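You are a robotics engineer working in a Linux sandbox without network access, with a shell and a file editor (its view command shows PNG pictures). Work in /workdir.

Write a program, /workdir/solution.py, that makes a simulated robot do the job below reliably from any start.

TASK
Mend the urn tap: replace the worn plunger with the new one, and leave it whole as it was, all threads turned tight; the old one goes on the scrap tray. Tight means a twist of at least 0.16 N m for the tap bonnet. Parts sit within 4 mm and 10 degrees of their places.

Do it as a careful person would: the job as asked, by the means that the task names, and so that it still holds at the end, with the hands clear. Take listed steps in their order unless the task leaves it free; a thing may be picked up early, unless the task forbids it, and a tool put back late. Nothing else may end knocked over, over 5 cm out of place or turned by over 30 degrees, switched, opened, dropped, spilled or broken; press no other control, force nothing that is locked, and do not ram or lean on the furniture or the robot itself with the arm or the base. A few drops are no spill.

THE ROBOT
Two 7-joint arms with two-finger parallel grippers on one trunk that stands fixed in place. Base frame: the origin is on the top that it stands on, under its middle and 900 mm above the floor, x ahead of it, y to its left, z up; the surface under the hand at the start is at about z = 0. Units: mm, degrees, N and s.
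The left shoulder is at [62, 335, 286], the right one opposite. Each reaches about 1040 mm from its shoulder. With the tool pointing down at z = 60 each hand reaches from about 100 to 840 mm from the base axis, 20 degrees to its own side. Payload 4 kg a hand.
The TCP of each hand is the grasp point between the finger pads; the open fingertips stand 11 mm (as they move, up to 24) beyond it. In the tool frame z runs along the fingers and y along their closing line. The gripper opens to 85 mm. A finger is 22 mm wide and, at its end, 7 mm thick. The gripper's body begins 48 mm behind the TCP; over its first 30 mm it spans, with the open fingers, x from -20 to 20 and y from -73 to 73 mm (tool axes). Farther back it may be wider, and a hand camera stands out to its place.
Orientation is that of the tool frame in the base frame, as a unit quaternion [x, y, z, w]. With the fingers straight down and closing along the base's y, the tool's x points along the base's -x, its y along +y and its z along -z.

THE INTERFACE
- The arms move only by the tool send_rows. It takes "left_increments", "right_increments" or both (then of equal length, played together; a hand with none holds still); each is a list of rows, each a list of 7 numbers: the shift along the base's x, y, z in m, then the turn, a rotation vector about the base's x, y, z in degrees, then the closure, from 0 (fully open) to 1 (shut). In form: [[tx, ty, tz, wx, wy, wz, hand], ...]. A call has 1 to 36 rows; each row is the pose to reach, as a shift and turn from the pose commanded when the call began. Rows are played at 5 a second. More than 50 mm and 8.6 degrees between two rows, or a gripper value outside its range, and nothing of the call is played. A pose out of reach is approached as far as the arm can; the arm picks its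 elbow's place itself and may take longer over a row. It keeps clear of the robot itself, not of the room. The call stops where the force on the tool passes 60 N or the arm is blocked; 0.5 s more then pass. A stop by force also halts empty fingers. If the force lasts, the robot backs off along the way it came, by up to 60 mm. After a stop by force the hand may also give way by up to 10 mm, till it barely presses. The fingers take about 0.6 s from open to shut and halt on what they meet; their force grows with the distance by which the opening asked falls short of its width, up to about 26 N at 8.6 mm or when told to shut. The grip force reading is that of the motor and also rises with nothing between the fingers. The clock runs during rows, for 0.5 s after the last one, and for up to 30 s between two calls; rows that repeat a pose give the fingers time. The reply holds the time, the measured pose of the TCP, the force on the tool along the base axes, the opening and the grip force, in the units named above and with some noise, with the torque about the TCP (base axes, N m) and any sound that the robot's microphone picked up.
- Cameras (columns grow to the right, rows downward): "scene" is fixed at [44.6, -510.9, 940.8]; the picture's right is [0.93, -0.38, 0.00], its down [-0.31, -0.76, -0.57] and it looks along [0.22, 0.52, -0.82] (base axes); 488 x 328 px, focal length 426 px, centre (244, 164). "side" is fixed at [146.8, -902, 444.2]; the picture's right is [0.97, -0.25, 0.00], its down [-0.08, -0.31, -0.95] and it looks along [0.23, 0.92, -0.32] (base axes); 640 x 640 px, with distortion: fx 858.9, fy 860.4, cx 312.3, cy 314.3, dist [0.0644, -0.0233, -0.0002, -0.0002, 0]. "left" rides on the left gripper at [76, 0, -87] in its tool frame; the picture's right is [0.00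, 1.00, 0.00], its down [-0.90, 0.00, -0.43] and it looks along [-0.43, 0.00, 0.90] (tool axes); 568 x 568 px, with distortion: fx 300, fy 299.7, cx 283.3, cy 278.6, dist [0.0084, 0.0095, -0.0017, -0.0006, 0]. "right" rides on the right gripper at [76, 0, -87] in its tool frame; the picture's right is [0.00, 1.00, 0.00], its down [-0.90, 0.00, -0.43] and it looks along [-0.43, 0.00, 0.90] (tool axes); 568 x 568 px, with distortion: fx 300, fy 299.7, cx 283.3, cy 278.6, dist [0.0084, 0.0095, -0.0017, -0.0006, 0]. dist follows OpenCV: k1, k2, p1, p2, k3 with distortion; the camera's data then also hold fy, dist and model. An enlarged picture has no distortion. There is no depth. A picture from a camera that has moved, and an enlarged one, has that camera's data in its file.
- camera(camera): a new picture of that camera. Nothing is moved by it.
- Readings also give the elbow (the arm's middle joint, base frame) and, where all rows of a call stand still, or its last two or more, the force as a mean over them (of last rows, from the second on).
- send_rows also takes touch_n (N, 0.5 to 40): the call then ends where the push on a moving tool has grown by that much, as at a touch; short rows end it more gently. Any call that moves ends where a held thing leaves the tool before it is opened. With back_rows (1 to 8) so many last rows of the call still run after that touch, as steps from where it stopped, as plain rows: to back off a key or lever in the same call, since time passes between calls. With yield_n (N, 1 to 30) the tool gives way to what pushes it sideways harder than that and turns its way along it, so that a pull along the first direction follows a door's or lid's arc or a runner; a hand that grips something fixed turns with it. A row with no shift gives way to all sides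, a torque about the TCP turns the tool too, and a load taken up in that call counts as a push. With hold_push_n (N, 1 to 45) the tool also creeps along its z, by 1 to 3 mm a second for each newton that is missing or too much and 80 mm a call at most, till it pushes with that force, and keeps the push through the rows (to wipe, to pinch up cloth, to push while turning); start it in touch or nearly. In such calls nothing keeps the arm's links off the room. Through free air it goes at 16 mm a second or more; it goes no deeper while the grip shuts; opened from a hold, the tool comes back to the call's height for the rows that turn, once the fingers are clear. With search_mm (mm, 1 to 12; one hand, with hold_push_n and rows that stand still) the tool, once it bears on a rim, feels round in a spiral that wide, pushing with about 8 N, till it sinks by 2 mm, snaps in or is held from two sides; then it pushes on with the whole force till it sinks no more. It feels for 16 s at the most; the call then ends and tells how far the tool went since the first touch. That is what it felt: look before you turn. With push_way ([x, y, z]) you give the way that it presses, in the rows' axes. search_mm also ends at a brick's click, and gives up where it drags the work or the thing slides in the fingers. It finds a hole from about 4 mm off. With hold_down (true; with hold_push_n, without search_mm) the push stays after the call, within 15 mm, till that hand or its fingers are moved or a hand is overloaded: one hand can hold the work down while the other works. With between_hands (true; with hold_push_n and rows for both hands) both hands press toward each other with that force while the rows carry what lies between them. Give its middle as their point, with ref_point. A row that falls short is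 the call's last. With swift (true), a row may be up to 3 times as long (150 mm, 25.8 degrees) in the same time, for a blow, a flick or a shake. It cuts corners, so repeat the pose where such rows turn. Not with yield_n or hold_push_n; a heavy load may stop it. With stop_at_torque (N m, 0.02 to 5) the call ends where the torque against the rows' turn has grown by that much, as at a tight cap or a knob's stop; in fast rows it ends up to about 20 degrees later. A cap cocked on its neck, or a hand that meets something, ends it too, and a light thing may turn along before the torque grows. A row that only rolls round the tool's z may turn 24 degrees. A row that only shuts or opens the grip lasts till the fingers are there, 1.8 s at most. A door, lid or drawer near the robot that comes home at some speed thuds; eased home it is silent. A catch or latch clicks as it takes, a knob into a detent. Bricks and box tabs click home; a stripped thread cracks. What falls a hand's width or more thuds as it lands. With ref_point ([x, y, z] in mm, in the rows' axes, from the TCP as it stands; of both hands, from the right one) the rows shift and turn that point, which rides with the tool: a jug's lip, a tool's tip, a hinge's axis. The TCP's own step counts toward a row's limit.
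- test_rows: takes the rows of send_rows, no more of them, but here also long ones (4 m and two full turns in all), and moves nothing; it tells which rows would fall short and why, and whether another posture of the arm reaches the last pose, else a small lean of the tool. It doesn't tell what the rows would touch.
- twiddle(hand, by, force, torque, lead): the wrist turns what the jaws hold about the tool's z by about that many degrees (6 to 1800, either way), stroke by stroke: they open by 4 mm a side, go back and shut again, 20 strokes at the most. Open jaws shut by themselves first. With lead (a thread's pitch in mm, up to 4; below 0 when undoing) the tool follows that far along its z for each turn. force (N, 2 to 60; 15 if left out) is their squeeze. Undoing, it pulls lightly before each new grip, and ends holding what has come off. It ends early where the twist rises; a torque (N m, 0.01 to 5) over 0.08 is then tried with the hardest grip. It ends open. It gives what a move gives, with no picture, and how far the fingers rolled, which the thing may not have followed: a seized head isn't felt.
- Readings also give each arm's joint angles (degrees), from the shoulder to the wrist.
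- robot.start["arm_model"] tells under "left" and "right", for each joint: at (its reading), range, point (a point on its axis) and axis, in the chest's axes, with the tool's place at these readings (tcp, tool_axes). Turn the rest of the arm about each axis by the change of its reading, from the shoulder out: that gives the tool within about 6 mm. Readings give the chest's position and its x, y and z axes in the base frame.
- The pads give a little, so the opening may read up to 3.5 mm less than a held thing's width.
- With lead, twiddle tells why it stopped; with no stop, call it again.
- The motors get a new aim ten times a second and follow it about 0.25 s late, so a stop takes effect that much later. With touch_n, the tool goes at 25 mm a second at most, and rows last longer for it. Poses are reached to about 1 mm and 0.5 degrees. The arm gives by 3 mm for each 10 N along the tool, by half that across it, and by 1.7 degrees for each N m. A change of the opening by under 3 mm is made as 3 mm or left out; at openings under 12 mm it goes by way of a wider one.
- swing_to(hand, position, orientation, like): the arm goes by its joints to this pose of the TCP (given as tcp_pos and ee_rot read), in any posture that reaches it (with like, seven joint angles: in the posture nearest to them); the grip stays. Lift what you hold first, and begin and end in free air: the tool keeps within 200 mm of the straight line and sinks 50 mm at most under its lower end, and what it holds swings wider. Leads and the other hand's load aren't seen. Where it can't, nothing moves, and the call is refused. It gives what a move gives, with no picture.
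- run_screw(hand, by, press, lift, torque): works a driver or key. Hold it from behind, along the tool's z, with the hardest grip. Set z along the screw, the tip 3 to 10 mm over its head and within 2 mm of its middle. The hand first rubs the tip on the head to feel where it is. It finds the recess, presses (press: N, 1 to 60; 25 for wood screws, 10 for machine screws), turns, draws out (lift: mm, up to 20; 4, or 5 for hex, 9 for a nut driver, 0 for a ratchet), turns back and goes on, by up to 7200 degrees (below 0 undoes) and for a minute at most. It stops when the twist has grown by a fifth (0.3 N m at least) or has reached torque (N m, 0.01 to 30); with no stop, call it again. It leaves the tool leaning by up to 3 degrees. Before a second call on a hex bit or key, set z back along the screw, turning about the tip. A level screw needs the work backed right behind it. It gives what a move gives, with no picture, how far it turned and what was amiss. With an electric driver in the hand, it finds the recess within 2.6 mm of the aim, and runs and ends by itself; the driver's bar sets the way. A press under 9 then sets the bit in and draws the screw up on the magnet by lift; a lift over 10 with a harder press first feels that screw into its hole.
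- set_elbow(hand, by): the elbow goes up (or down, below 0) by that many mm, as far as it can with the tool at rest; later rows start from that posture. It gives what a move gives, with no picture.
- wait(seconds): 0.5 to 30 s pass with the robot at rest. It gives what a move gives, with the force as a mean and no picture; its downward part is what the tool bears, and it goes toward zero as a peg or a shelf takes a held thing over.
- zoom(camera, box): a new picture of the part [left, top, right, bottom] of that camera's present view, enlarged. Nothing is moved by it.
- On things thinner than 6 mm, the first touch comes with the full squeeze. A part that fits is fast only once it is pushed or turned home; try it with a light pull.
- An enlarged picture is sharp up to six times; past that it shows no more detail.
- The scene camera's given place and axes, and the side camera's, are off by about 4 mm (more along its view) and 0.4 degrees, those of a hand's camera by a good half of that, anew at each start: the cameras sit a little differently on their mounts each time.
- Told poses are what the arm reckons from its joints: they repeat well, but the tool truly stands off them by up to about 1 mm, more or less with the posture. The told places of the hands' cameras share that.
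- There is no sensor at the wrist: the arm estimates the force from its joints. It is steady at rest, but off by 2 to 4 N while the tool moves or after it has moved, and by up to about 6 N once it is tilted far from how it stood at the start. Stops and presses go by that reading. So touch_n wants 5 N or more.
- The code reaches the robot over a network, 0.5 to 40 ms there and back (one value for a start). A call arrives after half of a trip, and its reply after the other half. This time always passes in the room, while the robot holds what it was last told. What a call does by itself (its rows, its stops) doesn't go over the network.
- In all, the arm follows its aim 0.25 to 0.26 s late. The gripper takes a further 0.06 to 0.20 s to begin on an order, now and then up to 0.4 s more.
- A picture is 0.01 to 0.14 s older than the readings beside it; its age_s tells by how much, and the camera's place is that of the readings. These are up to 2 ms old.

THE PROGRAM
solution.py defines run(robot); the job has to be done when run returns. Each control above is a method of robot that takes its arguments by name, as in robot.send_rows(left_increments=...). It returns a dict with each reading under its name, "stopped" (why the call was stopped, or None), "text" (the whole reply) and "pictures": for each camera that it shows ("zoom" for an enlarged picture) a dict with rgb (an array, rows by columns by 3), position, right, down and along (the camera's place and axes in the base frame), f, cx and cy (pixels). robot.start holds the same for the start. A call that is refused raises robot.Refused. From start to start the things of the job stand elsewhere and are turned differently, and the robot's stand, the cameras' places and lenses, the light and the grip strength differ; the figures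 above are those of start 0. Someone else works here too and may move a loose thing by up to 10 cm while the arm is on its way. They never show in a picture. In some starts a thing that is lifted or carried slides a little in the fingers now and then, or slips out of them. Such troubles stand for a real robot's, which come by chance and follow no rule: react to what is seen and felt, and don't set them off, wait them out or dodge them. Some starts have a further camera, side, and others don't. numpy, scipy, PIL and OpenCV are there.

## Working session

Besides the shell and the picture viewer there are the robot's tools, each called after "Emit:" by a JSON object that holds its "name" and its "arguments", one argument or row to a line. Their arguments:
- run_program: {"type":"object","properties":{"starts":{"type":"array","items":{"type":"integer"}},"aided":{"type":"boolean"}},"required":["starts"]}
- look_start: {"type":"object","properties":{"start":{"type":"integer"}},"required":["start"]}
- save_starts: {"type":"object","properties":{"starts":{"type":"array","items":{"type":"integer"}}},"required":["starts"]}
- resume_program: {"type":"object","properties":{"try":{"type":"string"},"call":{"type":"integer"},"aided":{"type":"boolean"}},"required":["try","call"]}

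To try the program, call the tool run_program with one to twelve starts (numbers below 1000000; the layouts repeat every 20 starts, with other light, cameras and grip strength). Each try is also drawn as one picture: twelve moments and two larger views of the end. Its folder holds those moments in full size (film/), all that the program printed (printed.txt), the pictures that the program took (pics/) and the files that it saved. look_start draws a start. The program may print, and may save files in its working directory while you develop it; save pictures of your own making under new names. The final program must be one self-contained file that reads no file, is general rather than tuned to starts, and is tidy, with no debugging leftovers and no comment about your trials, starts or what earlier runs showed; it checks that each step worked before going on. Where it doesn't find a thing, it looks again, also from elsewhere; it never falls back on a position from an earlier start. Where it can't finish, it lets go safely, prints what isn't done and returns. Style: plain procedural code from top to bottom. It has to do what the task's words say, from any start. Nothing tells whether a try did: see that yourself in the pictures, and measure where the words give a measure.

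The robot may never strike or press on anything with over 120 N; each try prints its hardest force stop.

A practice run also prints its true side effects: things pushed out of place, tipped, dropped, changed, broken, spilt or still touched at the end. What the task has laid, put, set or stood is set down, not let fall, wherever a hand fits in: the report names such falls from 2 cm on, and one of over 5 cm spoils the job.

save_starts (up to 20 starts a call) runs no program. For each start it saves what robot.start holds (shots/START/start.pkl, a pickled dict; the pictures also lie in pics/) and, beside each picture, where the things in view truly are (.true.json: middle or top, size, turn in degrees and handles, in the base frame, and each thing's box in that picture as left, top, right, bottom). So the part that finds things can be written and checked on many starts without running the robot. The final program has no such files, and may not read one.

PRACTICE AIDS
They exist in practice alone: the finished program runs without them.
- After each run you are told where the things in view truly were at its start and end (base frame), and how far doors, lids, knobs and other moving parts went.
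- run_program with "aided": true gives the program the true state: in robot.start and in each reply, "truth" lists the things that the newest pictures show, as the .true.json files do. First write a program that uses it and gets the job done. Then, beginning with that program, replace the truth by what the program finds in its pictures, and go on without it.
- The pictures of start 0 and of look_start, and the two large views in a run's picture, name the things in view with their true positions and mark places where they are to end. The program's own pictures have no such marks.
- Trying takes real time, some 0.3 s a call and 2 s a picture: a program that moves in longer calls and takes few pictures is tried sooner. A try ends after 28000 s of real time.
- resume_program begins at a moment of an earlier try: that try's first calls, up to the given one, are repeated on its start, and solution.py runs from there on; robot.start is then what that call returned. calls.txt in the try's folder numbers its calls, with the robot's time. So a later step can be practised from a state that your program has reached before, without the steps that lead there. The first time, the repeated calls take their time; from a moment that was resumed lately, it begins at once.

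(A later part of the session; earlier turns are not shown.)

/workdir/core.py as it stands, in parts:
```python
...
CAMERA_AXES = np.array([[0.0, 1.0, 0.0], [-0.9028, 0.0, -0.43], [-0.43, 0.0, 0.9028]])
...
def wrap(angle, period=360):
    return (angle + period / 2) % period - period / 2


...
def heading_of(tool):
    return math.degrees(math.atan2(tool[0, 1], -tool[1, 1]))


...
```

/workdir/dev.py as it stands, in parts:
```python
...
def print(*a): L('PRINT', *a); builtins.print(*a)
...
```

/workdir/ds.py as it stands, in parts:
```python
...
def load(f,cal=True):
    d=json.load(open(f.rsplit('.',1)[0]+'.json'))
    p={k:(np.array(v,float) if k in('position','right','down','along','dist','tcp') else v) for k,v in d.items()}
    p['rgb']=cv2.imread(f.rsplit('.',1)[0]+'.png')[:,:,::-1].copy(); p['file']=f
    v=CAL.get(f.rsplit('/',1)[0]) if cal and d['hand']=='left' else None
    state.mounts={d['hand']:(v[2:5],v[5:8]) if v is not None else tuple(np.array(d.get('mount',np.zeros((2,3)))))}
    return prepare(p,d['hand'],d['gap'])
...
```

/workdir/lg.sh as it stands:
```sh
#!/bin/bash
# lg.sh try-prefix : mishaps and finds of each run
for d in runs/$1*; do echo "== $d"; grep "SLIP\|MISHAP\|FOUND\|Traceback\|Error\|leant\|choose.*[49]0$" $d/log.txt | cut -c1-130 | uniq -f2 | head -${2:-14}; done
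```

Emit:
{"name": "run_program", "arguments": {
  "starts": [200,201,202,203,204,205,206,207,208,209],
  "aided": true
}}

```text
start 200: the program ran to its end; ended at 421 s after 262 calls; force stops 0; side effects: none; picture: runs/027_start200/film.png
truly, at the start (base frame, mm): urn tap body middle [239.0, -68.0, 50.0], turned -77.0 degrees; new plunger middle [267.0, 158.0, 40.0], turned -91.0 degrees; tap bonnet middle [225.0, -71.0, 135.0], turned -77.0 degrees; scrap tray middle [281.0, -260.0, 15.0], turned 36.0 degrees; urn tap leaflet middle [662.0, 120.0, 133.0], turned -85.0 degrees; chopping board middle [650.0, -320.0, 7.0], turned 90.0 degrees; spares tray middle [267.0, 178.0, 9.0], turned -91.0 degrees
truly, at the end (base frame, mm): urn tap body middle [239.0, -68.0, 50.0], turned -77.0 degrees; new plunger middle [225.0, -71.0, 102.0], turned -120.0 degrees; tap bonnet middle [224.0, -71.0, 135.0], turned -73.0 degrees; worn plunger middle [281.0, -268.0, 40.0], turned -77.0 degrees; scrap tray middle [281.0, -260.0, 15.0], turned 36.0 degrees
truly, parts that move: label drawer slides from 0 (shut) to 240 (open) mm: 0 at the start, 0 to 0 on the way, 0 at the end; scoop drawer slides from 0 (shut) to 240 (open) mm: 0 at the start, 0 to 0 on the way, 0 at the end; utensil drawer slides from 0 (shut) to 368 (open) mm: 0 at the start, 0 to 0 on the way, 0 at the end

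start 201: the program ran to its end; ended at 407 s after 268 calls; force stops 0; side effects: none; picture: runs/027_start201/film.png
truly, at the start (base frame, mm): urn tap body middle [298.0, 75.0, 50.0], turned -51.0 degrees; new plunger middle [336.0, 312.0, 40.0], turned -71.0 degrees; tap bonnet middle [287.0, 66.0, 135.0], turned -51.0 degrees; scrap tray middle [206.0, -153.0, 15.0], turned 4.0 degrees; urn tap leaflet middle [603.0, 302.0, 133.0], turned -84.0 degrees; spares tray middle [329.0, 331.0, 9.0], turned -71.0 degrees; chopping board middle [650.0, -220.0, 7.0], turned 90.0 degrees
truly, at the end (base frame, mm): urn tap body middle [298.0, 75.0, 50.0], turned -51.0 degrees; new plunger middle [287.0, 66.0, 102.0], turned -116.0 degrees; tap spring middle [288.0, 65.0, 105.0], turned -49.0 degrees; tap bonnet middle [287.0, 66.0, 135.0], turned -49.0 degrees; worn plunger middle [207.0, -153.0, 40.0], turned -82.0 degrees; scrap tray middle [206.0, -153.0, 15.0], turned 4.0 degrees

start 202: the program ran to its end; ended at 416 s after 268 calls; force stops 0; side effects: none; picture: runs/027_start202/film.png
truly, at the start (base frame, mm): urn tap body middle [172.0, -56.0, 50.0], turned -88.0 degrees; new plunger middle [269.0, 114.0, 40.0], turned -70.0 degrees; tap bonnet middle [157.0, -57.0, 135.0], turned -88.0 degrees; scrap tray middle [278.0, -262.0, 15.0], turned -76.0 degrees; urn tap leaflet middle [586.0, 77.0, 133.0], turned -106.0 degrees; chopping board middle [600.0, -420.0, 7.0], turned 90.0 degrees; spares tray middle [262.0, 133.0, 9.0], turned -70.0 degrees
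truly, at the end (base frame, mm): urn tap body middle [172.0, -56.0, 50.0], turned -88.0 degrees; new plunger middle [157.0, -57.0, 102.0], turned -100.0 degrees; tap bonnet middle [157.0, -57.0, 135.0], turned -87.0 degrees; worn plunger middle [280.0, -269.0, 40.0], turned -88.0 degrees; scrap tray middle [278.0, -262.0, 15.0], turned -76.0 degrees
truly, parts that move: label drawer slides from 0 (shut) to 240 (open) mm: 0 at the start, 0 to 0 on the way, 0 at the end; scoop drawer slides from 0 (shut) to 240 (open) mm: 0 at the start, 0 to 0 on the way, 0 at the end

start 203: the program ran to its end; ended at 419 s after 267 calls; force stops 0; side effects: none; picture: runs/027_start203/film.png
truly, at the start (base frame, mm): urn tap body middle [332.0, 26.0, 50.0], turned -27.0 degrees; new plunger middle [303.0, 257.0, 40.0], turned -65.0 degrees; tap bonnet middle [326.0, 13.0, 135.0], turned -27.0 degrees; scrap tray middle [223.0, -196.0, 15.0], turned 78.0 degrees; urn tap leaflet middle [626.0, 151.0, 133.0], turned -89.0 degrees; spares tray middle [294.0, 275.0, 9.0], turned -65.0 degrees
truly, at the end (base frame, mm): urn tap body middle [332.0, 26.0, 50.0], turned -27.0 degrees; new plunger middle [325.0, 13.0, 102.0], turned -95.0 degrees; tap spring middle [326.0, 12.0, 105.0], turned -27.0 degrees; tap bonnet middle [325.0, 12.0, 135.0], turned -29.0 degrees; worn plunger middle [225.0, -194.0, 40.0], turned -57.0 degrees; scrap tray middle [223.0, -196.0, 15.0], turned 78.0 degrees
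truly, parts that move: label drawer slides from 0 (shut) to 240 (open) mm: 0 at the start, 0 to 0 on the way, 0 at the end; scoop drawer slides from 0 (shut) to 240 (open) mm: 0 at the start, 0 to 0 on the way, 0 at the end

start 204: the program ran to its end; ended at 412 s after 265 calls; force stops 0; side effects: none; picture: runs/027_start204/film.png
truly, at the start (base frame, mm): urn tap body middle [381.0, -81.0, 50.0], turned -134.0 degrees; new plunger middle [274.0, 161.0, 40.0], turned -88.0 degrees; tap bonnet middle [371.0, -71.0, 135.0], turned -134.0 degrees; scrap tray middle [311.0, -298.0, 15.0], turned -78.0 degrees; urn tap leaflet middle [622.0, 112.0, 133.0], turned -96.0 degrees; spares tray middle [273.0, 181.0, 9.0], turned -88.0 degrees
truly, at the end (base frame, mm): urn tap body middle [381.0, -81.0, 50.0], turned -134.0 degrees; new plunger middle [371.0, -71.0, 102.0], turned -103.0 degrees; tap bonnet middle [371.0, -71.0, 135.0], turned -131.0 degrees; worn plunger middle [306.0, -303.0, 40.0], turned -149.0 degrees; scrap tray middle [311.0, -298.0, 15.0], turned -78.0 degrees
truly, parts that move: label drawer slides from 0 (shut) to 240 (open) mm: 0 at the start, 0 to 0 on the way, 0 at the end; scoop drawer slides from 0 (shut) to 240 (open) mm: 0 at the start, 0 to 0 on the way, 0 at the end

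start 205: the program ran to its end; ended at 421 s after 268 calls; force stops 0; side effects: none; picture: runs/027_start205/film.png
truly, at the start (base frame, mm): urn tap body middle [156.0, 67.0, 50.0], turned -68.0 degrees; new plunger middle [244.0, 219.0, 40.0], turned -98.0 degrees; tap bonnet middle [142.0, 61.0, 135.0], turned -68.0 degrees; scrap tray middle [255.0, -182.0, 15.0], turned 95.0 degrees; urn tap leaflet middle [496.0, 171.0, 133.0], turned -102.0 degrees; spares tray middle [247.0, 239.0, 9.0], turned -98.0 degrees
truly, at the end (base frame, mm): urn tap body middle [156.0, 67.0, 50.0], turned -68.0 degrees; new plunger middle [142.0, 61.0, 102.0], turned -98.0 degrees; tap bonnet middle [142.0, 61.0, 135.0], turned -68.0 degrees; worn plunger middle [251.0, -185.0, 40.0], turned -69.0 degrees; scrap tray middle [255.0, -182.0, 15.0], turned 95.0 degrees; tea towel middle [499.0, -680.0, 3.0], its own corners [[611.0, -771.0, 1.0], [612.0, -764.0, 3.0], [603.0, -766.0, 5.0], [601.0, -769.0, 6.0]], 26% lying open

start 206: the program ran to its end; ended at 435 s after 271 calls; force stops 0; side effects: none; picture: runs/027_start206/film.png
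truly, at the start (base frame, mm): urn tap body middle [175.0, -22.0, 50.0], turned -59.0 degrees; new plunger middle [300.0, 196.0, 40.0], turned -95.0 degrees; tap bonnet middle [162.0, -30.0, 135.0], turned -59.0 degrees; scrap tray middle [234.0, -255.0, 15.0], turned -16.0 degrees; chopping board middle [600.0, -320.0, 7.0], turned 90.0 degrees; urn tap leaflet middle [582.0, 157.0, 133.0], turned -108.0 degrees; spares tray middle [302.0, 215.0, 9.0], turned -95.0 degrees
truly, at the end (base frame, mm): urn tap body middle [175.0, -22.0, 50.0], turned -59.0 degrees; new plunger middle [162.0, -30.0, 102.0], turned -144.0 degrees; tap bonnet middle [162.0, -30.0, 135.0], turned -59.0 degrees; worn plunger middle [226.0, -261.0, 40.0], turned -59.0 degrees; scrap tray middle [234.0, -255.0, 15.0], turned -16.0 degrees; tea towel middle [499.0, -680.0, 3.0], its own corners [[611.0, -770.0, 1.0], [612.0, -764.0, 3.0], [604.0, -765.0, 5.0], [601.0, -768.0, 6.0]], 26% lying open
truly, parts that move: label drawer slides from 0 (shut) to 240 (open) mm: 0 at the start, 0 to 0 on the way, 0 at the end; scoop drawer slides from 0 (shut) to 240 (open) mm: 0 at the start, 0 to 0 on the way, 0 at the end

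start 207: the program ran to its end; ended at 431 s after 281 calls; force stops 0; side effects: none; picture: runs/027_start207/film.png
truly, at the start (base frame, mm): urn tap body middle [363.0, -89.0, 50.0], turned -129.0 degrees; new plunger middle [300.0, 116.0, 40.0], turned -97.0 degrees; tap bonnet middle [352.0, -79.0, 135.0], turned -129.0 degrees; scrap tray middle [251.0, -319.0, 15.0], turned 57.0 degrees; urn tap leaflet middle [628.0, 119.0, 133.0], turned -73.0 degrees; spares tray middle [302.0, 136.0, 9.0], turned -97.0 degrees
truly, at the end (base frame, mm): urn tap body middle [363.0, -89.0, 50.0], turned -129.0 degrees; new plunger middle [353.0, -80.0, 102.0], turned -111.0 degrees; tap bonnet middle [352.0, -79.0, 135.0], turned -128.0 degrees; worn plunger middle [251.0, -319.0, 40.0], turned -145.0 degrees; scrap tray middle [251.0, -319.0, 15.0], turned 57.0 degrees
truly, parts that move: label drawer slides from 0 (shut) to 240 (open) mm: 0 at the start, 0 to 0 on the way, 0 at the end

start 208: the program ran to its end; ended at 430 s after 269 calls; force stops 0; side effects: none; picture: runs/027_start208/film.png
truly, at the start (base frame, mm): urn tap body middle [272.0, -8.0, 50.0], turned -43.0 degrees; new plunger middle [211.0, 165.0, 40.0], turned -99.0 degrees; tap bonnet middle [261.0, -19.0, 135.0], turned -43.0 degrees; scrap tray middle [214.0, -297.0, 15.0], turned 110.0 degrees; urn tap leaflet middle [560.0, 81.0, 133.0], turned -97.0 degrees; chopping board middle [550.0, -370.0, 7.0], turned 90.0 degrees; spares tray middle [214.0, 185.0, 9.0], turned -99.0 degrees
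truly, at the end (base frame, mm): urn tap body middle [272.0, -9.0, 50.0], turned -43.0 degrees; new plunger middle [261.0, -20.0, 102.0], turned -114.0 degrees; tap bonnet middle [261.0, -20.0, 135.0], turned -42.0 degrees; worn plunger middle [219.0, -295.0, 40.0], turned -58.0 degrees; scrap tray middle [214.0, -297.0, 15.0], turned 110.0 degrees; tea towel middle [449.0, -730.0, 3.0], its own corners [[561.0, -820.0, 1.0], [562.0, -814.0, 3.0], [554.0, -815.0, 5.0], [551.0, -818.0, 6.0]], 26% lying open

start 209: the program ran to its end; ended at 419 s after 269 calls; force stops 0; side effects: none; picture: runs/027_start209/film.png
truly, at the start (base frame, mm): urn tap body middle [174.0, 18.0, 50.0], turned -58.0 degrees; new plunger middle [216.0, 253.0, 40.0], turned -107.0 degrees; tap bonnet middle [161.0, 11.0, 135.0], turned -58.0 degrees; scrap tray middle [199.0, -196.0, 15.0], turned 148.0 degrees; urn tap leaflet middle [512.0, 221.0, 133.0], turned -81.0 degrees; chopping board middle [550.0, -270.0, 7.0], turned 90.0 degrees; spares tray middle [222.0, 272.0, 9.0], turned -107.0 degrees
truly, at the end (base frame, mm): urn tap body middle [174.0, 18.0, 50.0], turned -58.0 degrees; new plunger middle [161.0, 10.0, 102.0], turned -107.0 degrees; tap spring middle [161.0, 11.0, 105.0], turned -13.0 degrees; tap bonnet middle [161.0, 11.0, 135.0], turned -58.0 degrees; worn plunger middle [197.0, -196.0, 40.0], turned -58.0 degrees; scrap tray middle [199.0, -196.0, 15.0], turned 148.0 degrees; tea towel middle [449.0, -630.0, 3.0], its own corners [[561.0, -721.0, 1.0], [562.0, -714.0, 3.0], [553.0, -716.0, 5.0], [551.0, -719.0, 6.0]], 26% lying open
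truly, parts that move: label drawer slides from 0 (shut) to 240 (open) mm: 0 at the start, 0 to 0 on the way, 0 at the end
```

```bash
cd /workdir; ./lg.sh 027; for d in runs/027*; do grep -h "twiddle" $d/log.txt | cut -c1-220; done
```

```text
== runs/027_start200
== runs/027_start201
== runs/027_start202
== runs/027_start203
== runs/027_start204
== runs/027_start205
== runs/027_start206
== runs/027_start207
== runs/027_start208
== runs/027_start209
257 412.7    stop twiddle [224.7, -71.6, 139.4] F [0.3, -0.6, 0.7] g 60.4 the twist at the wrist rose to the torque asked for  42.0
263 399.7    stop twiddle [286.0, 66.7, 139.8] F [-0.1, -1.2, 1.1] g 62.1 the twist at the wrist rose to the torque asked for  73.0
263 408.6    stop twiddle [157.7, -56.5, 140.6] F [1.7, -3.4, 1.3] g 62.4 the twist at the wrist rose to the torque asked for  67.0
262 411.3    stop twiddle [325.6, 12.9, 140.0] F [-1.2, -0.7, -0.6] g 61.9 the twist at the wrist rose to the torque asked for  42.0
260 404.2    stop twiddle [369.6, -70.6, 139.9] F [0.4, -0.2, -1.7] g 62.1 the twist at the wrist rose to the torque asked for  41.0
263 412.9    stop twiddle [141.9, 61.5, 141.5] F [0.5, -0.1, -0.3] g 61.9 the twist at the wrist rose to the torque asked for  41.0
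266 426.6    stop twiddle [161.0, -29.9, 140.7] F [-0.3, -0.8, 0.6] g 61.6 the twist at the wrist rose to the torque asked for  61.0
276 422.2    stop twiddle [352.0, -78.7, 140.6] F [-0.2, -1.2, 1.0] g 60.9 the twist at the wrist rose to the torque asked for  41.0
264 422.5    stop twiddle [261.2, -19.2, 139.9] F [2.7, 0.7, -0.3] g 60.8 the twist at the wrist rose to the torque asked for  42.0
264 410.4    stop twiddle [160.5, 9.7, 140.2] F [1.9, -0.1, -2.3] g 62.1 the twist at the wrist rose to the torque asked for  41.0
```

View /workdir/runs/027_start200/film.png

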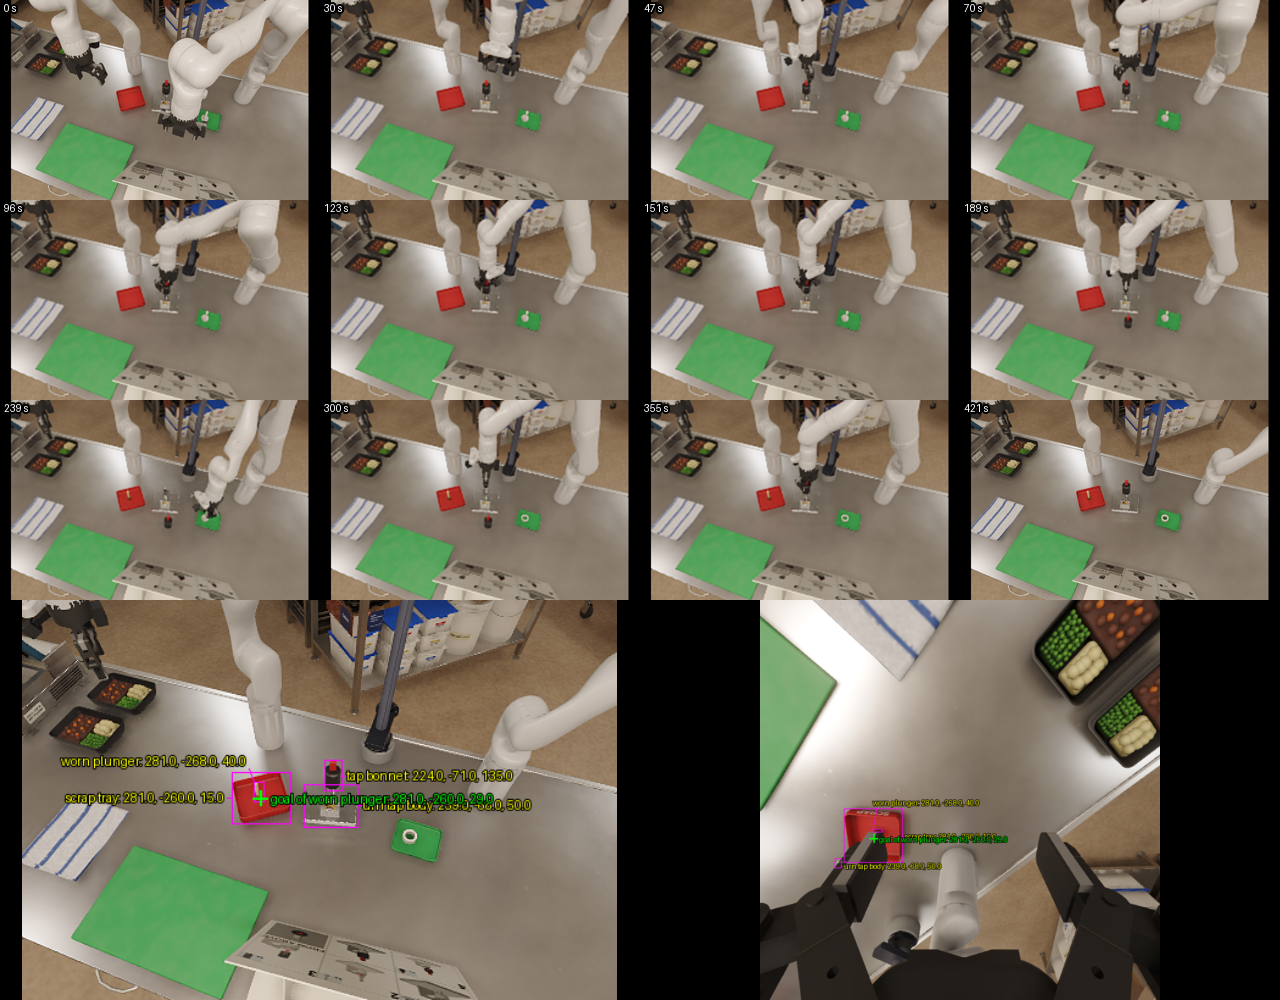

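Emit:
{"name": "run_program", "arguments": {
  "starts": [210,211,212,213,214,215,216,217,218,219],
  "aided": true
}}

```text
start 210: the program ran to its end; ended at 432 s after 279 calls; force stops 0; side effects: none; picture: runs/028_start210/film.png
truly, at the start (base frame, mm): urn tap body middle [204.0, 79.0, 50.0], turned -19.0 degrees; new plunger middle [236.0, 223.0, 40.0], turned -81.0 degrees; tap bonnet middle [200.0, 65.0, 135.0], turned -19.0 degrees; scrap tray middle [264.0, -175.0, 15.0], turned -162.0 degrees; urn tap leaflet middle [486.0, 209.0, 133.0], turned -104.0 degrees; spares tray middle [233.0, 242.0, 9.0], turned -81.0 degrees; chopping board middle [550.0, -270.0, 7.0], turned 90.0 degrees
truly, at the end (base frame, mm): urn tap body middle [204.0, 79.0, 50.0], turned -19.0 degrees; new plunger middle [200.0, 64.0, 102.0], turned -82.0 degrees; tap bonnet middle [200.0, 65.0, 135.0], turned -19.0 degrees; worn plunger middle [265.0, -178.0, 40.0], turned -34.0 degrees; scrap tray middle [264.0, -175.0, 15.0], turned -162.0 degrees; tea towel middle [449.0, -630.0, 3.0], its own corners [[561.0, -720.0, 1.0], [562.0, -714.0, 3.0], [554.0, -715.0, 5.0], [551.0, -718.0, 6.0]], 26% lying open
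truly, parts that move: label drawer slides from 0 (shut) to 240 (open) mm: 0 at the start, 0 to 0 on the way, 0 at the end; scoop drawer slides from 0 (shut) to 240 (open) mm: 0 at the start, 0 to 0 on the way, 0 at the end

start 211: the program ran to its end; ended at 605 s after 380 calls; force stops 0; side effects: none; picture: runs/028_start211/film.png
truly, at the start (base frame, mm): urn tap body middle [290.0, 116.0, 50.0], turned -138.0 degrees; new plunger middle [203.0, 306.0, 40.0], turned -110.0 degrees; tap bonnet middle [280.0, 127.0, 135.0], turned -138.0 degrees; scrap tray middle [149.0, -88.0, 15.0], turned 173.0 degrees; urn tap leaflet middle [550.0, 265.0, 133.0], turned -101.0 degrees; chopping board middle [550.0, -220.0, 7.0], turned 90.0 degrees; spares tray middle [209.0, 324.0, 9.0], turned -110.0 degrees
truly, at the end (base frame, mm): urn tap body middle [290.0, 116.0, 50.0], turned -138.0 degrees; new plunger middle [280.0, 127.0, 102.0], turned -111.0 degrees; tap bonnet middle [280.0, 127.0, 135.0], turned -138.0 degrees; worn plunger middle [144.0, -92.0, 40.0], turned -124.0 degrees; scrap tray middle [149.0, -88.0, 15.0], turned 173.0 degrees; tea towel middle [449.0, -580.0, 3.0], its own corners [[561.0, -670.0, 1.0], [562.0, -664.0, 3.0], [554.0, -665.0, 5.0], [551.0, -668.0, 6.0]], 26% lying open
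truly, parts that move: label drawer slides from 0 (shut) to 240 (open) mm: 0 at the start, 0 to 0 on the way, 0 at the end; scoop drawer slides from 0 (shut) to 240 (open) mm: 0 at the start, 0 to 0 on the way, 0 at the end
Trying again: the new plunger does not go home in the tap
Trying again: the new plunger does not go home in the tap

start 212: the program ran to its end; ended at 446 s after 272 calls; force stops 0; side effects: none; picture: runs/028_start212/film.png
truly, at the start (base frame, mm): urn tap body middle [252.0, -16.0, 50.0], turned -149.0 degrees; new plunger middle [207.0, 190.0, 40.0], turned -114.0 degrees; tap bonnet middle [244.0, -3.0, 135.0], turned -149.0 degrees; scrap tray middle [208.0, -215.0, 15.0], turned -58.0 degrees; urn tap leaflet middle [513.0, 203.0, 133.0], turned -89.0 degrees; chopping board middle [600.0, -320.0, 7.0], turned 90.0 degrees; spares tray middle [215.0, 209.0, 9.0], turned -114.0 degrees
truly, at the end (base frame, mm): urn tap body middle [252.0, -16.0, 50.0], turned -149.0 degrees; new plunger middle [244.0, -3.0, 102.0], turned -129.0 degrees; tap bonnet middle [244.0, -3.0, 135.0], turned -148.0 degrees; worn plunger middle [209.0, -217.0, 40.0], turned -163.0 degrees; scrap tray middle [208.0, -215.0, 15.0], turned -58.0 degrees; tea towel middle [499.0, -680.0, 3.0], its own corners [[611.0, -770.0, 1.0], [612.0, -764.0, 3.0], [604.0, -765.0, 5.0], [601.0, -768.0, 6.0]], 26% lying open

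start 213: the program ran to its end; ended at 417 s after 266 calls; force stops 0; side effects: none; picture: runs/028_start213/film.png
truly, at the start (base frame, mm): urn tap body middle [296.0, 64.0, 50.0], turned -90.0 degrees; new plunger middle [269.0, 247.0, 40.0], turned -97.0 degrees; tap bonnet middle [281.0, 64.0, 135.0], turned -90.0 degrees; scrap tray middle [255.0, -161.0, 15.0], turned -115.0 degrees; urn tap leaflet middle [592.0, 245.0, 133.0], turned -101.0 degrees; chopping board middle [650.0, -270.0, 7.0], turned 90.0 degrees; spares tray middle [272.0, 267.0, 9.0], turned -97.0 degrees
truly, at the end (base frame, mm): urn tap body middle [296.0, 64.0, 50.0], turned -90.0 degrees; new plunger middle [281.0, 64.0, 102.0], turned -111.0 degrees; tap bonnet middle [281.0, 64.0, 135.0], turned -90.0 degrees; worn plunger middle [252.0, -158.0, 40.0], turned -105.0 degrees; scrap tray middle [255.0, -161.0, 15.0], turned -115.0 degrees
truly, parts that move: label drawer slides from 0 (shut) to 240 (open) mm: 0 at the start, 0 to 0 on the way, 0 at the end; scoop drawer slides from 0 (shut) to 240 (open) mm: 0 at the start, 0 to 0 on the way, 0 at the end

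start 214: the program ran to its end; ended at 444 s after 275 calls; force stops 0; side effects: none; picture: runs/028_start214/film.png
truly, at the start (base frame, mm): urn tap body middle [177.0, 130.0, 50.0], turned -43.0 degrees; new plunger middle [219.0, 321.0, 40.0], turned -80.0 degrees; tap bonnet middle [166.0, 119.0, 135.0], turned -43.0 degrees; scrap tray middle [230.0, -158.0, 15.0], turned -152.0 degrees; urn tap leaflet middle [499.0, 281.0, 133.0], turned -96.0 degrees; spares tray middle [215.0, 341.0, 9.0], turned -80.0 degrees
truly, at the end (base frame, mm): urn tap body middle [177.0, 130.0, 50.0], turned -43.0 degrees; new plunger middle [166.0, 119.0, 102.0], turned -80.0 degrees; tap spring middle [166.0, 119.0, 105.0], turned -39.0 degrees; tap bonnet middle [166.0, 119.0, 135.0], turned -36.0 degrees; worn plunger middle [231.0, -163.0, 40.0], turned -59.0 degrees; scrap tray middle [230.0, -158.0, 15.0], turned -152.0 degrees; tea towel middle [449.0, -580.0, 3.0], its own corners [[561.0, -670.0, 1.0], [562.0, -664.0, 3.0], [554.0, -665.0, 5.0], [551.0, -668.0, 6.0]], 26% lying open
truly, parts that move: label drawer slides from 0 (shut) to 240 (open) mm: 0 at the start, 0 to 0 on the way, 0 at the end; utensil drawer slides from 0 (shut) to 368 (open) mm: 0 at the start, 0 to 0 on the way, 0 at the end

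start 215: the program ran to its end; ended at 477 s after 295 calls; force stops 0; side effects: none; picture: runs/028_start215/film.png
truly, at the start (base frame, mm): urn tap body middle [300.0, -80.0, 50.0], turned -81.0 degrees; new plunger middle [235.0, 134.0, 40.0], turned -98.0 degrees; tap bonnet middle [285.0, -82.0, 135.0], turned -81.0 degrees; scrap tray middle [292.0, -319.0, 15.0], turned -38.0 degrees; urn tap leaflet middle [568.0, 78.0, 133.0], turned -83.0 degrees; chopping board middle [600.0, -370.0, 7.0], turned 90.0 degrees
truly, at the end (base frame, mm): urn tap body middle [300.0, -80.0, 50.0], turned -81.0 degrees; new plunger middle [285.0, -82.0, 102.0], turned -128.0 degrees; tap bonnet middle [285.0, -82.0, 135.0], turned -81.0 degrees; worn plunger middle [299.0, -316.0, 40.0], turned -126.0 degrees; scrap tray middle [292.0, -319.0, 15.0], turned -38.0 degrees
truly, parts that move: label drawer slides from 0 (shut) to 240 (open) mm: 0 at the start, 0 to 0 on the way, 0 at the end
Trying again: the spring is not where it was

start 216: the program ran to its end; ended at 408 s after 267 calls; force stops 0; side effects: none; picture: runs/028_start216/film.png
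truly, at the start (base frame, mm): urn tap body middle [222.0, 27.0, 50.0], turned -122.0 degrees; new plunger middle [324.0, 179.0, 40.0], turned -93.0 degrees; tap bonnet middle [209.0, 35.0, 135.0], turned -122.0 degrees; scrap tray middle [367.0, -218.0, 15.0], turned 62.0 degrees; urn tap leaflet middle [531.0, 199.0, 133.0], turned -87.0 degrees; spares tray middle [325.0, 199.0, 9.0], turned -93.0 degrees
truly, at the end (base frame, mm): urn tap body middle [222.0, 27.0, 50.0], turned -122.0 degrees; new plunger middle [209.0, 35.0, 102.0], turned -123.0 degrees; tap bonnet middle [209.0, 35.0, 135.0], turned -124.0 degrees; worn plunger middle [368.0, -222.0, 40.0], turned -122.0 degrees; scrap tray middle [367.0, -218.0, 15.0], turned 62.0 degrees
truly, parts that move: label drawer slides from 0 (shut) to 240 (open) mm: 0 at the start, 0 to 0 on the way, 0 at the end; scoop drawer slides from 0 (shut) to 240 (open) mm: 0 at the start, 0 to 0 on the way, 0 at the end

start 217: the program ran to its end; ended at 493 s after 317 calls; force stops 0; side effects: none; picture: runs/028_start217/film.png
truly, at the start (base frame, mm): urn tap body middle [220.0, 13.0, 50.0], turned -106.0 degrees; new plunger middle [305.0, 214.0, 40.0], turned -115.0 degrees; tap bonnet middle [206.0, 17.0, 135.0], turned -106.0 degrees; scrap tray middle [294.0, -209.0, 15.0], turned -131.0 degrees; spares tray middle [313.0, 233.0, 9.0], turned -115.0 degrees; urn tap leaflet middle [611.0, 238.0, 133.0], turned -85.0 degrees; chopping board middle [650.0, -320.0, 7.0], turned 90.0 degrees
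truly, at the end (base frame, mm): urn tap body middle [220.0, 13.0, 50.0], turned -106.0 degrees; new plunger middle [205.0, 17.0, 102.0], turned -99.0 degrees; tap bonnet middle [205.0, 17.0, 135.0], turned -105.0 degrees; worn plunger middle [295.0, -213.0, 40.0], turned 135.0 degrees; scrap tray middle [294.0, -209.0, 15.0], turned -131.0 degrees
truly, parts that move: utensil drawer slides from 0 (shut) to 368 (open) mm: 0 at the start, 0 to 0 on the way, 0 at the end
Trying again: the worn plunger is no longer in the fingers

start 218: the program ran to its end; ended at 435 s after 273 calls; force stops 0; side effects: none; picture: runs/028_start218/film.png
truly, at the start (base frame, mm): urn tap body middle [248.0, 30.0, 50.0], turned -80.0 degrees; new plunger middle [237.0, 190.0, 40.0], turned -82.0 degrees; tap bonnet middle [234.0, 28.0, 135.0], turned -80.0 degrees; scrap tray middle [140.0, -166.0, 15.0], turned -118.0 degrees; urn tap leaflet middle [514.0, 141.0, 133.0], turned -105.0 degrees; spares tray middle [234.0, 210.0, 9.0], turned -82.0 degrees
truly, at the end (base frame, mm): urn tap body middle [248.0, 30.0, 50.0], turned -80.0 degrees; new plunger middle [234.0, 28.0, 102.0], turned -103.0 degrees; tap spring middle [234.0, 29.0, 105.0], turned -82.0 degrees; tap bonnet middle [234.0, 28.0, 135.0], turned -78.0 degrees; worn plunger middle [136.0, -172.0, 40.0], turned -79.0 degrees; scrap tray middle [140.0, -166.0, 15.0], turned -118.0 degrees; tea towel middle [449.0, -680.0, 3.0], its own corners [[561.0, -771.0, 1.0], [562.0, -764.0, 3.0], [553.0, -766.0, 5.0], [551.0, -769.0, 6.0]], 26% lying open
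truly, parts that move: scoop drawer slides from 0 (shut) to 240 (open) mm: 0 at the start, 0 to 0 on the way, 0 at the end

start 219: the program ran to its end; ended at 416 s after 266 calls; force stops 0; side effects: none; picture: runs/028_start219/film.png
truly, at the start (base frame, mm): urn tap body middle [183.0, 3.0, 50.0], turned -119.0 degrees; new plunger middle [322.0, 159.0, 40.0], turned -97.0 degrees; tap bonnet middle [170.0, 11.0, 135.0], turned -119.0 degrees; scrap tray middle [333.0, -275.0, 15.0], turned -106.0 degrees; urn tap leaflet middle [661.0, 112.0, 133.0], turned -93.0 degrees; spares tray middle [324.0, 179.0, 9.0], turned -97.0 degrees; chopping board middle [650.0, -370.0, 7.0], turned 90.0 degrees
truly, at the end (base frame, mm): urn tap body middle [183.0, 3.0, 50.0], turned -120.0 degrees; new plunger middle [170.0, 11.0, 102.0], turned -85.0 degrees; tap bonnet middle [170.0, 11.0, 135.0], turned -115.0 degrees; worn plunger middle [329.0, -274.0, 40.0], turned -179.0 degrees; scrap tray middle [333.0, -275.0, 15.0], turned -106.0 degrees
truly, parts that move: label drawer slides from 0 (shut) to 240 (open) mm: 0 at the start, 0 to 0 on the way, 0 at the end; scoop drawer slides from 0 (shut) to 240 (open) mm: 0 at the start, 0 to 0 on the way, 0 at the end; utensil drawer slides from 0 (shut) to 368 (open) mm: 0 at the start, 0 to 0 on the way, 0 at the end
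```

```bash
cd /workdir; awk '/BROUGHT worn/{f=1} /BROUGHT new/{print; f=0} f' runs/028_start211/log.txt | cut -c1-210
```

```text
151 244.0 BROUGHT worn plunger scrap tray
151 244.0 choose new plunger right hold [-0. -0. 69.] 0
156 250.4   fit p025 new plunger [203.37 306.55   4.24] axis [ 0.06 -0.17] share 0.61 scan 0.73 true-est [-0.4 -0.5 -0.2] tilt 0 yaw -110.0
158 253.5   feel 9 False tcp [203.28 306.83  73.18] miss [-0.1   0.28  0.18] F [1.  1.2 1.9] 
161 257.1 picked new plunger right hold [-0.32  0.   69.48] gap 9.9 gripN 36.8 F [-0.3  0.2  0.1] j [ 65.  62. -34.  51.  31.  74. -17.]
166 262.3   fit p026 neck [281.21 127.79   0.16] axis [-0.  0.] share 0.98 scan 0.78 
168 263.5   fit p027 new plunger [269.66 107.2  120.38] axis [-0.17  0.29] share 0.95 scan 0.76 true-est [-0.5 -0.3 -0.4] tilt 0 yaw -125.0
168 263.5   hold [-0.74  0.13 68.57] 0.3
170 268.3   feel 30 False tcp [281.7  128.37 136.16] miss [0.27 0.25 5.59] F [ 0.   0.  13.2] [281.54 128.05  67.58]
172 269.4   fit p028 new plunger [281.27 128.26  67.71] axis [-0.06 -0.11] share 0.90 scan 0.41 true-est [-1.2 -1.3 -0.7] tilt 0 yaw -125.0
172 269.4   hold [-0.48  0.13 68.42] 0.1
178 279.3   feel 32 False tcp [282.56 131.28 158.83] miss [ 1.35  3.49 18.73] F [ 0.3 -2.8 31.4] 
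182 282.9 !! MISHAP the new plunger does not go home in the tap
182 282.9 PRINT Trying again: the new plunger does not go home in the tap
196 304.9 FOUND new plunger [282.21 127.79  66.  ] [0. 0. 1.] true-est [-2.2 -0.8  0. ] tilt 0 yaw -125.0
199 313.7 survey {'scrap': array([149., -84.,  15.]), 'spares': array([210., 326.,   9.])}
202 317.9 survey {'scrap': array([149., -88.,  15.]), 'spares': array([212., 327.,   9.])}
205 321.2 survey {'scrap': array([149., -88.,  15.]), 'spares': array([213., 326.,   9.])}
205 321.2 choose new plunger right hold [-0. -0. 69.] 0
209 328.3   fit p035 new plunger [281.13 127.11  66.14] axis [-0.11  0.  ] share 0.77 scan 0.67 true-est [-1.1 -0.1 -0.1] tilt 0 yaw -125.0
211 331.3   feel 9 False tcp [281.19 127.08 135.22] miss [ 0.06 -0.03  0.22] F [1.3 1.  2.9] 
214 335.6 picked new plunger right hold [ 0.3  -0.   69.12] gap 9.6 gripN 37.1 F [1.1 1.2 1.8] j [ 42.  39. -39.  84.  26.  66.  50.]
219 341.5   fit p036 neck [281.38 127.65   0.2 ] axis [0. 0.] share 0.99 scan 0.74 
221 342.7   fit p037 new plunger [261.26 115.75 119.93] axis [-0.23  0.  ] share 0.97 scan 0.75 true-est [-1.2 -0.8  0.1] tilt 0 yaw 131.0
221 342.7   hold [ 0.28 -0.01 69.12] -0.3
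223 347.6   feel 30 False tcp [281.3  128.03 137.55] miss [-0.17  0.24  6.43] F [ 1.8 -1.6 13.5] [281.47 127.87  68.43]
225 348.6   fit p038 new plunger [281.48 128.18  68.26] axis [-0.4  -0.11] share 0.93 scan 0.43 true-est [-1.3 -1.2 -0.3] tilt 0 yaw 130.0
225 348.6   hold [ 0.56  0.04 68.99] -0.5
231 358.3   feel 32 False tcp [282.7  130.66 159.05] miss [ 1.32  3.01 18.95] F [-1.4 -2.7 32.5] 
235 361.9 !! MISHAP the new plunger does not go home in the tap
235 361.9 PRINT Trying again: the new plunger does not go home in the tap
249 382.4 FOUND new plunger [282.38 127.65  66.  ] [0. 0. 1.] true-est [-2.4 -0.6  0. ] tilt 0 yaw 130.0
252 390.1 survey {'scrap': array([149., -84.,  15.]), 'spares': array([213., 326.,   9.])}
255 394.2 survey {'scrap': array([149., -89.,  15.]), 'spares': array([211., 326.,   9.])}
258 397.3 survey {'scrap': array([149., -89.,  15.]), 'spares': array([212., 326.,   9.])}
258 397.3 choose new plunger left hold [-0. -0. 69.] 0
264 410.0   fit p045 new plunger [280.83 126.52  66.12] axis [-0.06 -0.06] share 0.76 scan 0.56 true-est [-0.8  0.5 -0.1] tilt 0 yaw 130.0
266 413.1   feel 9 False tcp [281.28 126.74 135.49] miss [0.45 0.22 0.49] F [1.2 0.9 0.6] 
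269 417.3 picked new plunger left hold [ 0.17 -0.   68.99] gap 9.9 gripN 37.1 F [ 0.   0.4 -0.5] j [ -5.  18. -58. 122.  20.  51.  40.]
274 423.7   fit p046 neck [281.02 127.01   0.09] axis [0. 0.] share 0.97 scan 0.78 
276 424.9   fit p047 new plunger [258.29 120.13 119.51] axis [ 0.11 -0.4 ] share 0.98 scan 0.67 true-est [-0.2  0.1  0.5] tilt 1 yaw -110.0
276 424.9   hold [ 0.28 -0.1  68.97] 0.0
278 429.8   feel 30 False tcp [280.96 126.51 135.08] miss [ 0.18 -0.25  4.12] F [-1.2  1.5 11.6] [281.35 126.7   66.12]
280 430.8   fit p048 new plunger [281.65 126.5   66.2 ] axis [-0.52 -0.06] share 0.98 scan 0.33 true-est [-1.6  0.5 -0.2] tilt 0 yaw -110.0
280 430.8   hold [ 0.85 -0.1  68.8 ] -0.4
286 440.1    stop send_rows [282.2, 126.7, 160.6] F [-0.3, 1.9, 6.0] g 0.0 stopped in row 15 (left hand): the force on the tool changed by as much as was asked; the commanded pose now lies on the row's lin  
286 440.1   feel 32 True tcp [282.26 126.07 160.7 ] miss [ 1.24 -0.94 20.6 ] F [-0.3  1.9  6. ] 
288 442.2 pressed
291 444.0   fit p049 new plunger [280.82 127.32  66.12] axis [0.06 0.  ] share 0.73 scan 0.75 true-est [-0.8 -0.3 -0.1] tilt 0 yaw -110.0
291 444.0 BROUGHT new plunger tap
```

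```bash
cd /workdir && grep -n "lever\|twiddle\|hold" runs/028_start214/log.txt | cut -c1-200; tail -12 runs/028_start214/log.txt | cut -c1-250; echo; grep -B6 -A10 MISHAP runs/028_start217/log.txt | cut -c1-200
```

```text
23: 49  89.2 lever -44.4 true-est [-0.3  0.2  0. ] tilt 0 yaw -43.0
25: 54  92.5 lever -44.1 true-est [-0.3  0.2  0. ] tilt 0 yaw -43.0
29: 95 166.1 picked bonnet left hold [ 1.05  0.   49.85] gap 40.3 gripN 35.4 F [-0.2  0.6 -0.9] j [  31.   -1.  -30.  129.   -1.   51. -114.]
31:100 173.3   hold [ 0.94 -0.25 52.74] -0.6
36:106 180.2 choose spring right hold [-0. -0. 39.] 0
39:118 203.3 picked spring right hold [ 0.29 -0.   39.2 ] gap 19.4 gripN 36.2 F [-0.6  1.2  0.6] j [ 44.  40. -55.  94.  35.  65. -32.]
44:127 214.4 choose worn plunger left hold [-0. -0. 69.] 0
47:139 235.8 picked worn plunger left hold [ 0.65  0.   70.06] gap 9.7 gripN 35.6 F [0.  1.  0.7] j [ 13.   4. -52. 131.   4.  47.  -8.]
49:144 241.0   hold [ 0.76 -0.04 72.62] 0.0
54:154 250.0 choose new plunger right hold [-0. -0. 69.] 0
57:167 274.4 picked new plunger right hold [ 0.32  0.   68.94] gap 10.1 gripN 36.0 F [-0.1  1.3 -0.5] j [ 63.  67. -47.  43.  43.  81. -19.]
60:174 280.8   hold [ 0.03 -0.09 68.08] 0.2
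63:178 286.5   hold [ 0.69 -0.13 68.24] -0.5
69:189 299.6 choose spring right hold [-0. -0. 39.] 0
72:199 311.7 picked spring right hold [ 0.01 -0.   38.92] gap 19.1 gripN 35.6 F [-0.5  0.8 -0.5] j [ 47.  59. -42.  72.  40.  64. -33.]
78:210 326.9 choose bonnet right hold [-0. -0. 50.] 0
79:214 331.5 lever 1034.5 true-est [-0.3  0.4  0. ] tilt 0 yaw -45.0
82:223 343.1 picked bonnet right hold [-0.26  0.   50.72] gap 41.8 gripN 35.8 F [-1.3  1.1 -0.1] j [ 27.  43. -46. 109.  42.  47. -29.]
85:230 349.4   hold [ 0.28 -0.14 50.77] -0.2
89:234 356.0   hold [ 0.68 -0.19 50.67] -0.7
90:269 434.9    stop twiddle [165.8, 119.3, 140.3] F [-2.0, 1.5, 0.6] g 61.6 the twist at the wrist rose to the torque asked for  60.0
223 343.1 picked bonnet right hold [-0.26  0.   50.72] gap 41.8 gripN 35.8 F [-1.3  1.1 -0.1] j [ 27.  43. -46. 109.  42.  47. -29.]
228 348.2   fit p036 neck [166.87 119.07   0.1 ] axis [0. 0.] share 0.92 scan 0.64 
230 349.4   fit p037 bonnet [154.78  87.24 157.74] axis [-0.29 -0.29] share 0.91 scan 0.67 true-est [-0.8 -0.2  0.3] tilt 0 yaw -38.0
230 349.4   hold [ 0.28 -0.14 50.77] -0.2
232 355.0    stop send_rows [166.2, 119.1, 148.6] F [-0.7, 0.6, 1.3] g 40.7 stopped in row 20 (right hand): the force on the tool changed by as much as was asked; the commanded pose now lies on the row's li  
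232 355.0   feel 8 True tcp [166.89 118.59 148.31] miss [-0.26 -0.28  8.04] F [-0.7  0.6  1.3] [166.72 118.57  97.54]
234 356.0   fit p038 bonnet [166.88 118.87  97.68] axis [-0.23 -0.23] share 0.91 scan 0.70 true-est [-0.8 -0.1  0.3] tilt 0 yaw -38.0
234 356.0   hold [ 0.68 -0.19 50.67] -0.7
269 434.9    stop twiddle [165.8, 119.3, 140.3] F [-2.0, 1.5, 0.6] g 61.6 the twist at the wrist rose to the torque asked for  60.0
272 437.2   fit p039 bonnet [167.14 118.89  90.15] axis [-0.17  0.06] share 0.94 scan 0.66 true-est [-1.1  0.1 -0.2] tilt 0 yaw -36.0
272 437.2 BROUGHT bonnet tap
275 443.8 END {'urn tap body': ([177.0, 130.0, 50.0], -43.0, 0), 'new plunger': ([166.0, 119.0, 102.0], -80.0, 0), 'tap bonnet': ([166.0, 119.0, 135.0], -36.0, 0), 'tap spring': ([166.0, 119.0, 105.0], -39.0, 0), 'worn plunger': ([231.0, -163.0, 40.0

125 211.9 BROUGHT spring table
125 211.9 choose worn plunger right hold [-0. -0. 69.] 0
130 218.3   fit p020 worn plunger [205.23  15.49  66.12] axis [-0.    0.06] share 0.61 scan 0.69 true-est [ 0.8  1.5 -0.1] tilt 0 yaw -106.0
132 221.3   feel 9 False tcp [205.7   15.33 135.47] miss [ 0.47 -0.17  0.47] F [-0.2 -1.9  2.4] 
135 225.4 picked worn plunger right hold [-0.14 -0.   68.78] gap 10.1 gripN 44.0 F [-1.6 -3.   1.5] j [ 31.  26. -49. 109.  24.  55. -16.]
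137 227.7    stop send_rows [250.5, -97.9, 193.0] F [-1.2, 0.7, 2.2] g 0.0 stopped in row 5 (right hand): the held thing left the tool; the commanded pose is now the measured one  
137 227.7 !! MISHAP the worn plunger is no longer in the fingers
137 227.7 PRINT Trying again: the worn plunger is no longer in the fingers
151 248.8 FOUND worn plunger [229.1  -48.37  19.  ] [0. 0. 1.] true-est [0.9 1.4 0. ] tilt 0 yaw -131.0
154 258.0 survey {'scrap': array([ 291., -211.,   15.]), 'spares': array([313., 227.,   9.])}
157 262.0 survey {'scrap': array([ 291., -211.,   15.]), 'spares': array([312., 231.,   9.])}
160 265.8 survey {'scrap': array([ 294., -214.,   15.]), 'spares': array([312., 232.,   9.])}
160 265.8 choose worn plunger right hold [-0. -0. 69.] 0
164 271.1   fit p027 worn plunger [229.33 -47.92  19.29] axis [ 0.06 -0.  ] share 0.79 scan 0.81 true-est [ 0.7  0.9 -0.3] tilt 0 yaw -131.0
166 274.3   feel 9 False tcp [229.66 -48.61  88.45] miss [ 0.33 -0.69  0.45] F [-0.9 -0.7  1.9] 
169 277.8 picked worn plunger right hold [-0.66  0.   69.15] gap 10.1 gripN 43.6 F [ 0.6 -0.9  2. ] j [ 41.  23. -23. 124.  15.  36.   0.]
174 284.4   fit p028 worn plunger [ 292.81 -212.94   59.47] axis [ 0.29 -0.11] share 0.93 scan 0.80 true-est [1.2 0.9 0.5] tilt 0 yaw 135.0
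```

```bash
cd /workdir && cat > t26.py <<'E'
import glob, json, numpy as np
from core import *
rows=[]
for d in sorted(glob.glob('runs/02[4678]_*')):
    last=None
    for f in sorted(glob.glob(d+'/p???.json')):
        j=json.load(open(f))
        t=[x for x in (j['truth'] or []) if x['name']=='tap bonnet']
        if not t: continue
        tool=np.array([j['right'],j['down'],j['along']]).T@CAMERA_AXES
        rel=wrap(heading_of(tool)-t[0]['yaw'],180)
        if j['held']=='bonnet' and t[0]['tilt']<3 and last is not None and last[0]!='bonnet':
            rows.append((d[-3:],f[-8:-5],round(last[1],1),round(rel,1),round(rel-last[1],1),j['gap']))
        last=(j['held'],rel)
for r in rows:
    if int(r[1])>20: print(r)
a=np.array([r[3] for r in rows])
for n in (8,10,12,14,16,18,20,24,32,36): print(n, abs(np.exp(1j*np.radians(a)*n).mean()).round(2), np.degrees(np.angle(np.exp(1j*np.radians(a)*n).mean()))/n)
E
python3 t26.py
```

```text
('110', '038', 53.8, 53.9, 0.0, 41.6)
('113', '038', -59.5, -59.5, -0.0, 42.1)
('121', '025', -14.8, -14.9, -0.1, 40.5)
('121', '060', -82.1, -81.6, 0.5, 41.6)
('123', '064', -89.6, -47.7, 41.9, 40.6)
('123', '090', -36.1, -36.6, -0.5, 41.6)
('126', '042', -9.0, -8.4, 0.5, 41.6)
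('126', '052', -54.2, -54.3, -0.1, 41.6)
('127', '042', 69.9, 70.9, 1.0, 41.2)
('127', '052', 20.3, 7.8, -12.5, 41.6)
('128', '055', -15.7, -15.4, 0.2, 40.5)
('200', '035', 11.4, 11.6, 0.2, 41.1)
('201', '035', -3.6, -3.8, -0.2, 41.9)
('202', '035', -11.0, -11.4, -0.4, 41.2)
('203', '035', -26.9, -27.7, -0.8, 42.2)
('204', '035', 77.2, 76.6, -0.6, 40.8)
('205', '035', 17.4, 17.4, -0.0, 40.9)
('206', '035', 64.7, 63.9, -0.7, 42.0)
('207', '039', 86.2, 85.8, -0.4, 41.5)
('208', '035', -16.8, -16.3, 0.4, 40.8)
('209', '035', 80.3, 79.5, -0.7, 41.3)
('210', '036', -28.3, -28.2, 0.1, 42.0)
('211', '055', -54.7, -54.3, 0.5, 41.7)
('212', '035', -31.4, -30.4, 1.0, 42.1)
('213', '035', -59.6, -59.1, 0.4, 42.0)
('214', '036', -67.3, -73.6, -6.3, 40.7)
('215', '042', -74.9, -74.5, 0.3, 40.2)
('216', '035', 75.4, 75.8, 0.4, 40.7)
('217', '046', -55.6, -56.3, -0.7, 42.0)
('218', '036', 22.9, 22.9, 0.0, 41.5)
('219', '035', -39.1, -42.6, -3.5, 41.0)
8 0.15 -12.823447070041166
10 0.09 -12.532218014411736
12 0.1 -10.172271095293855
14 0.11 -5.105110806680131
16 0.08 -11.224740038081872
18 0.1 2.316395998958996
20 0.11 2.2487951445691094
24 0.14 2.105388029086938
32 0.08 -3.6487059804061053
36 0.3 4.277210496027557
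```

```bash
cd /workdir && python3 - <<'E'
import cv2, numpy as np
fs=['runs/028_start214/p034.png','runs/028_start214/p037.png','runs/027_start200/p036.png','runs/028_start213/p036.png']
ims=[cv2.resize(cv2.imread(f),(420,420)) for f in fs]
cv2.imwrite('tmp/m.png',np.hstack(ims))
E
```

```text
(no output)
```

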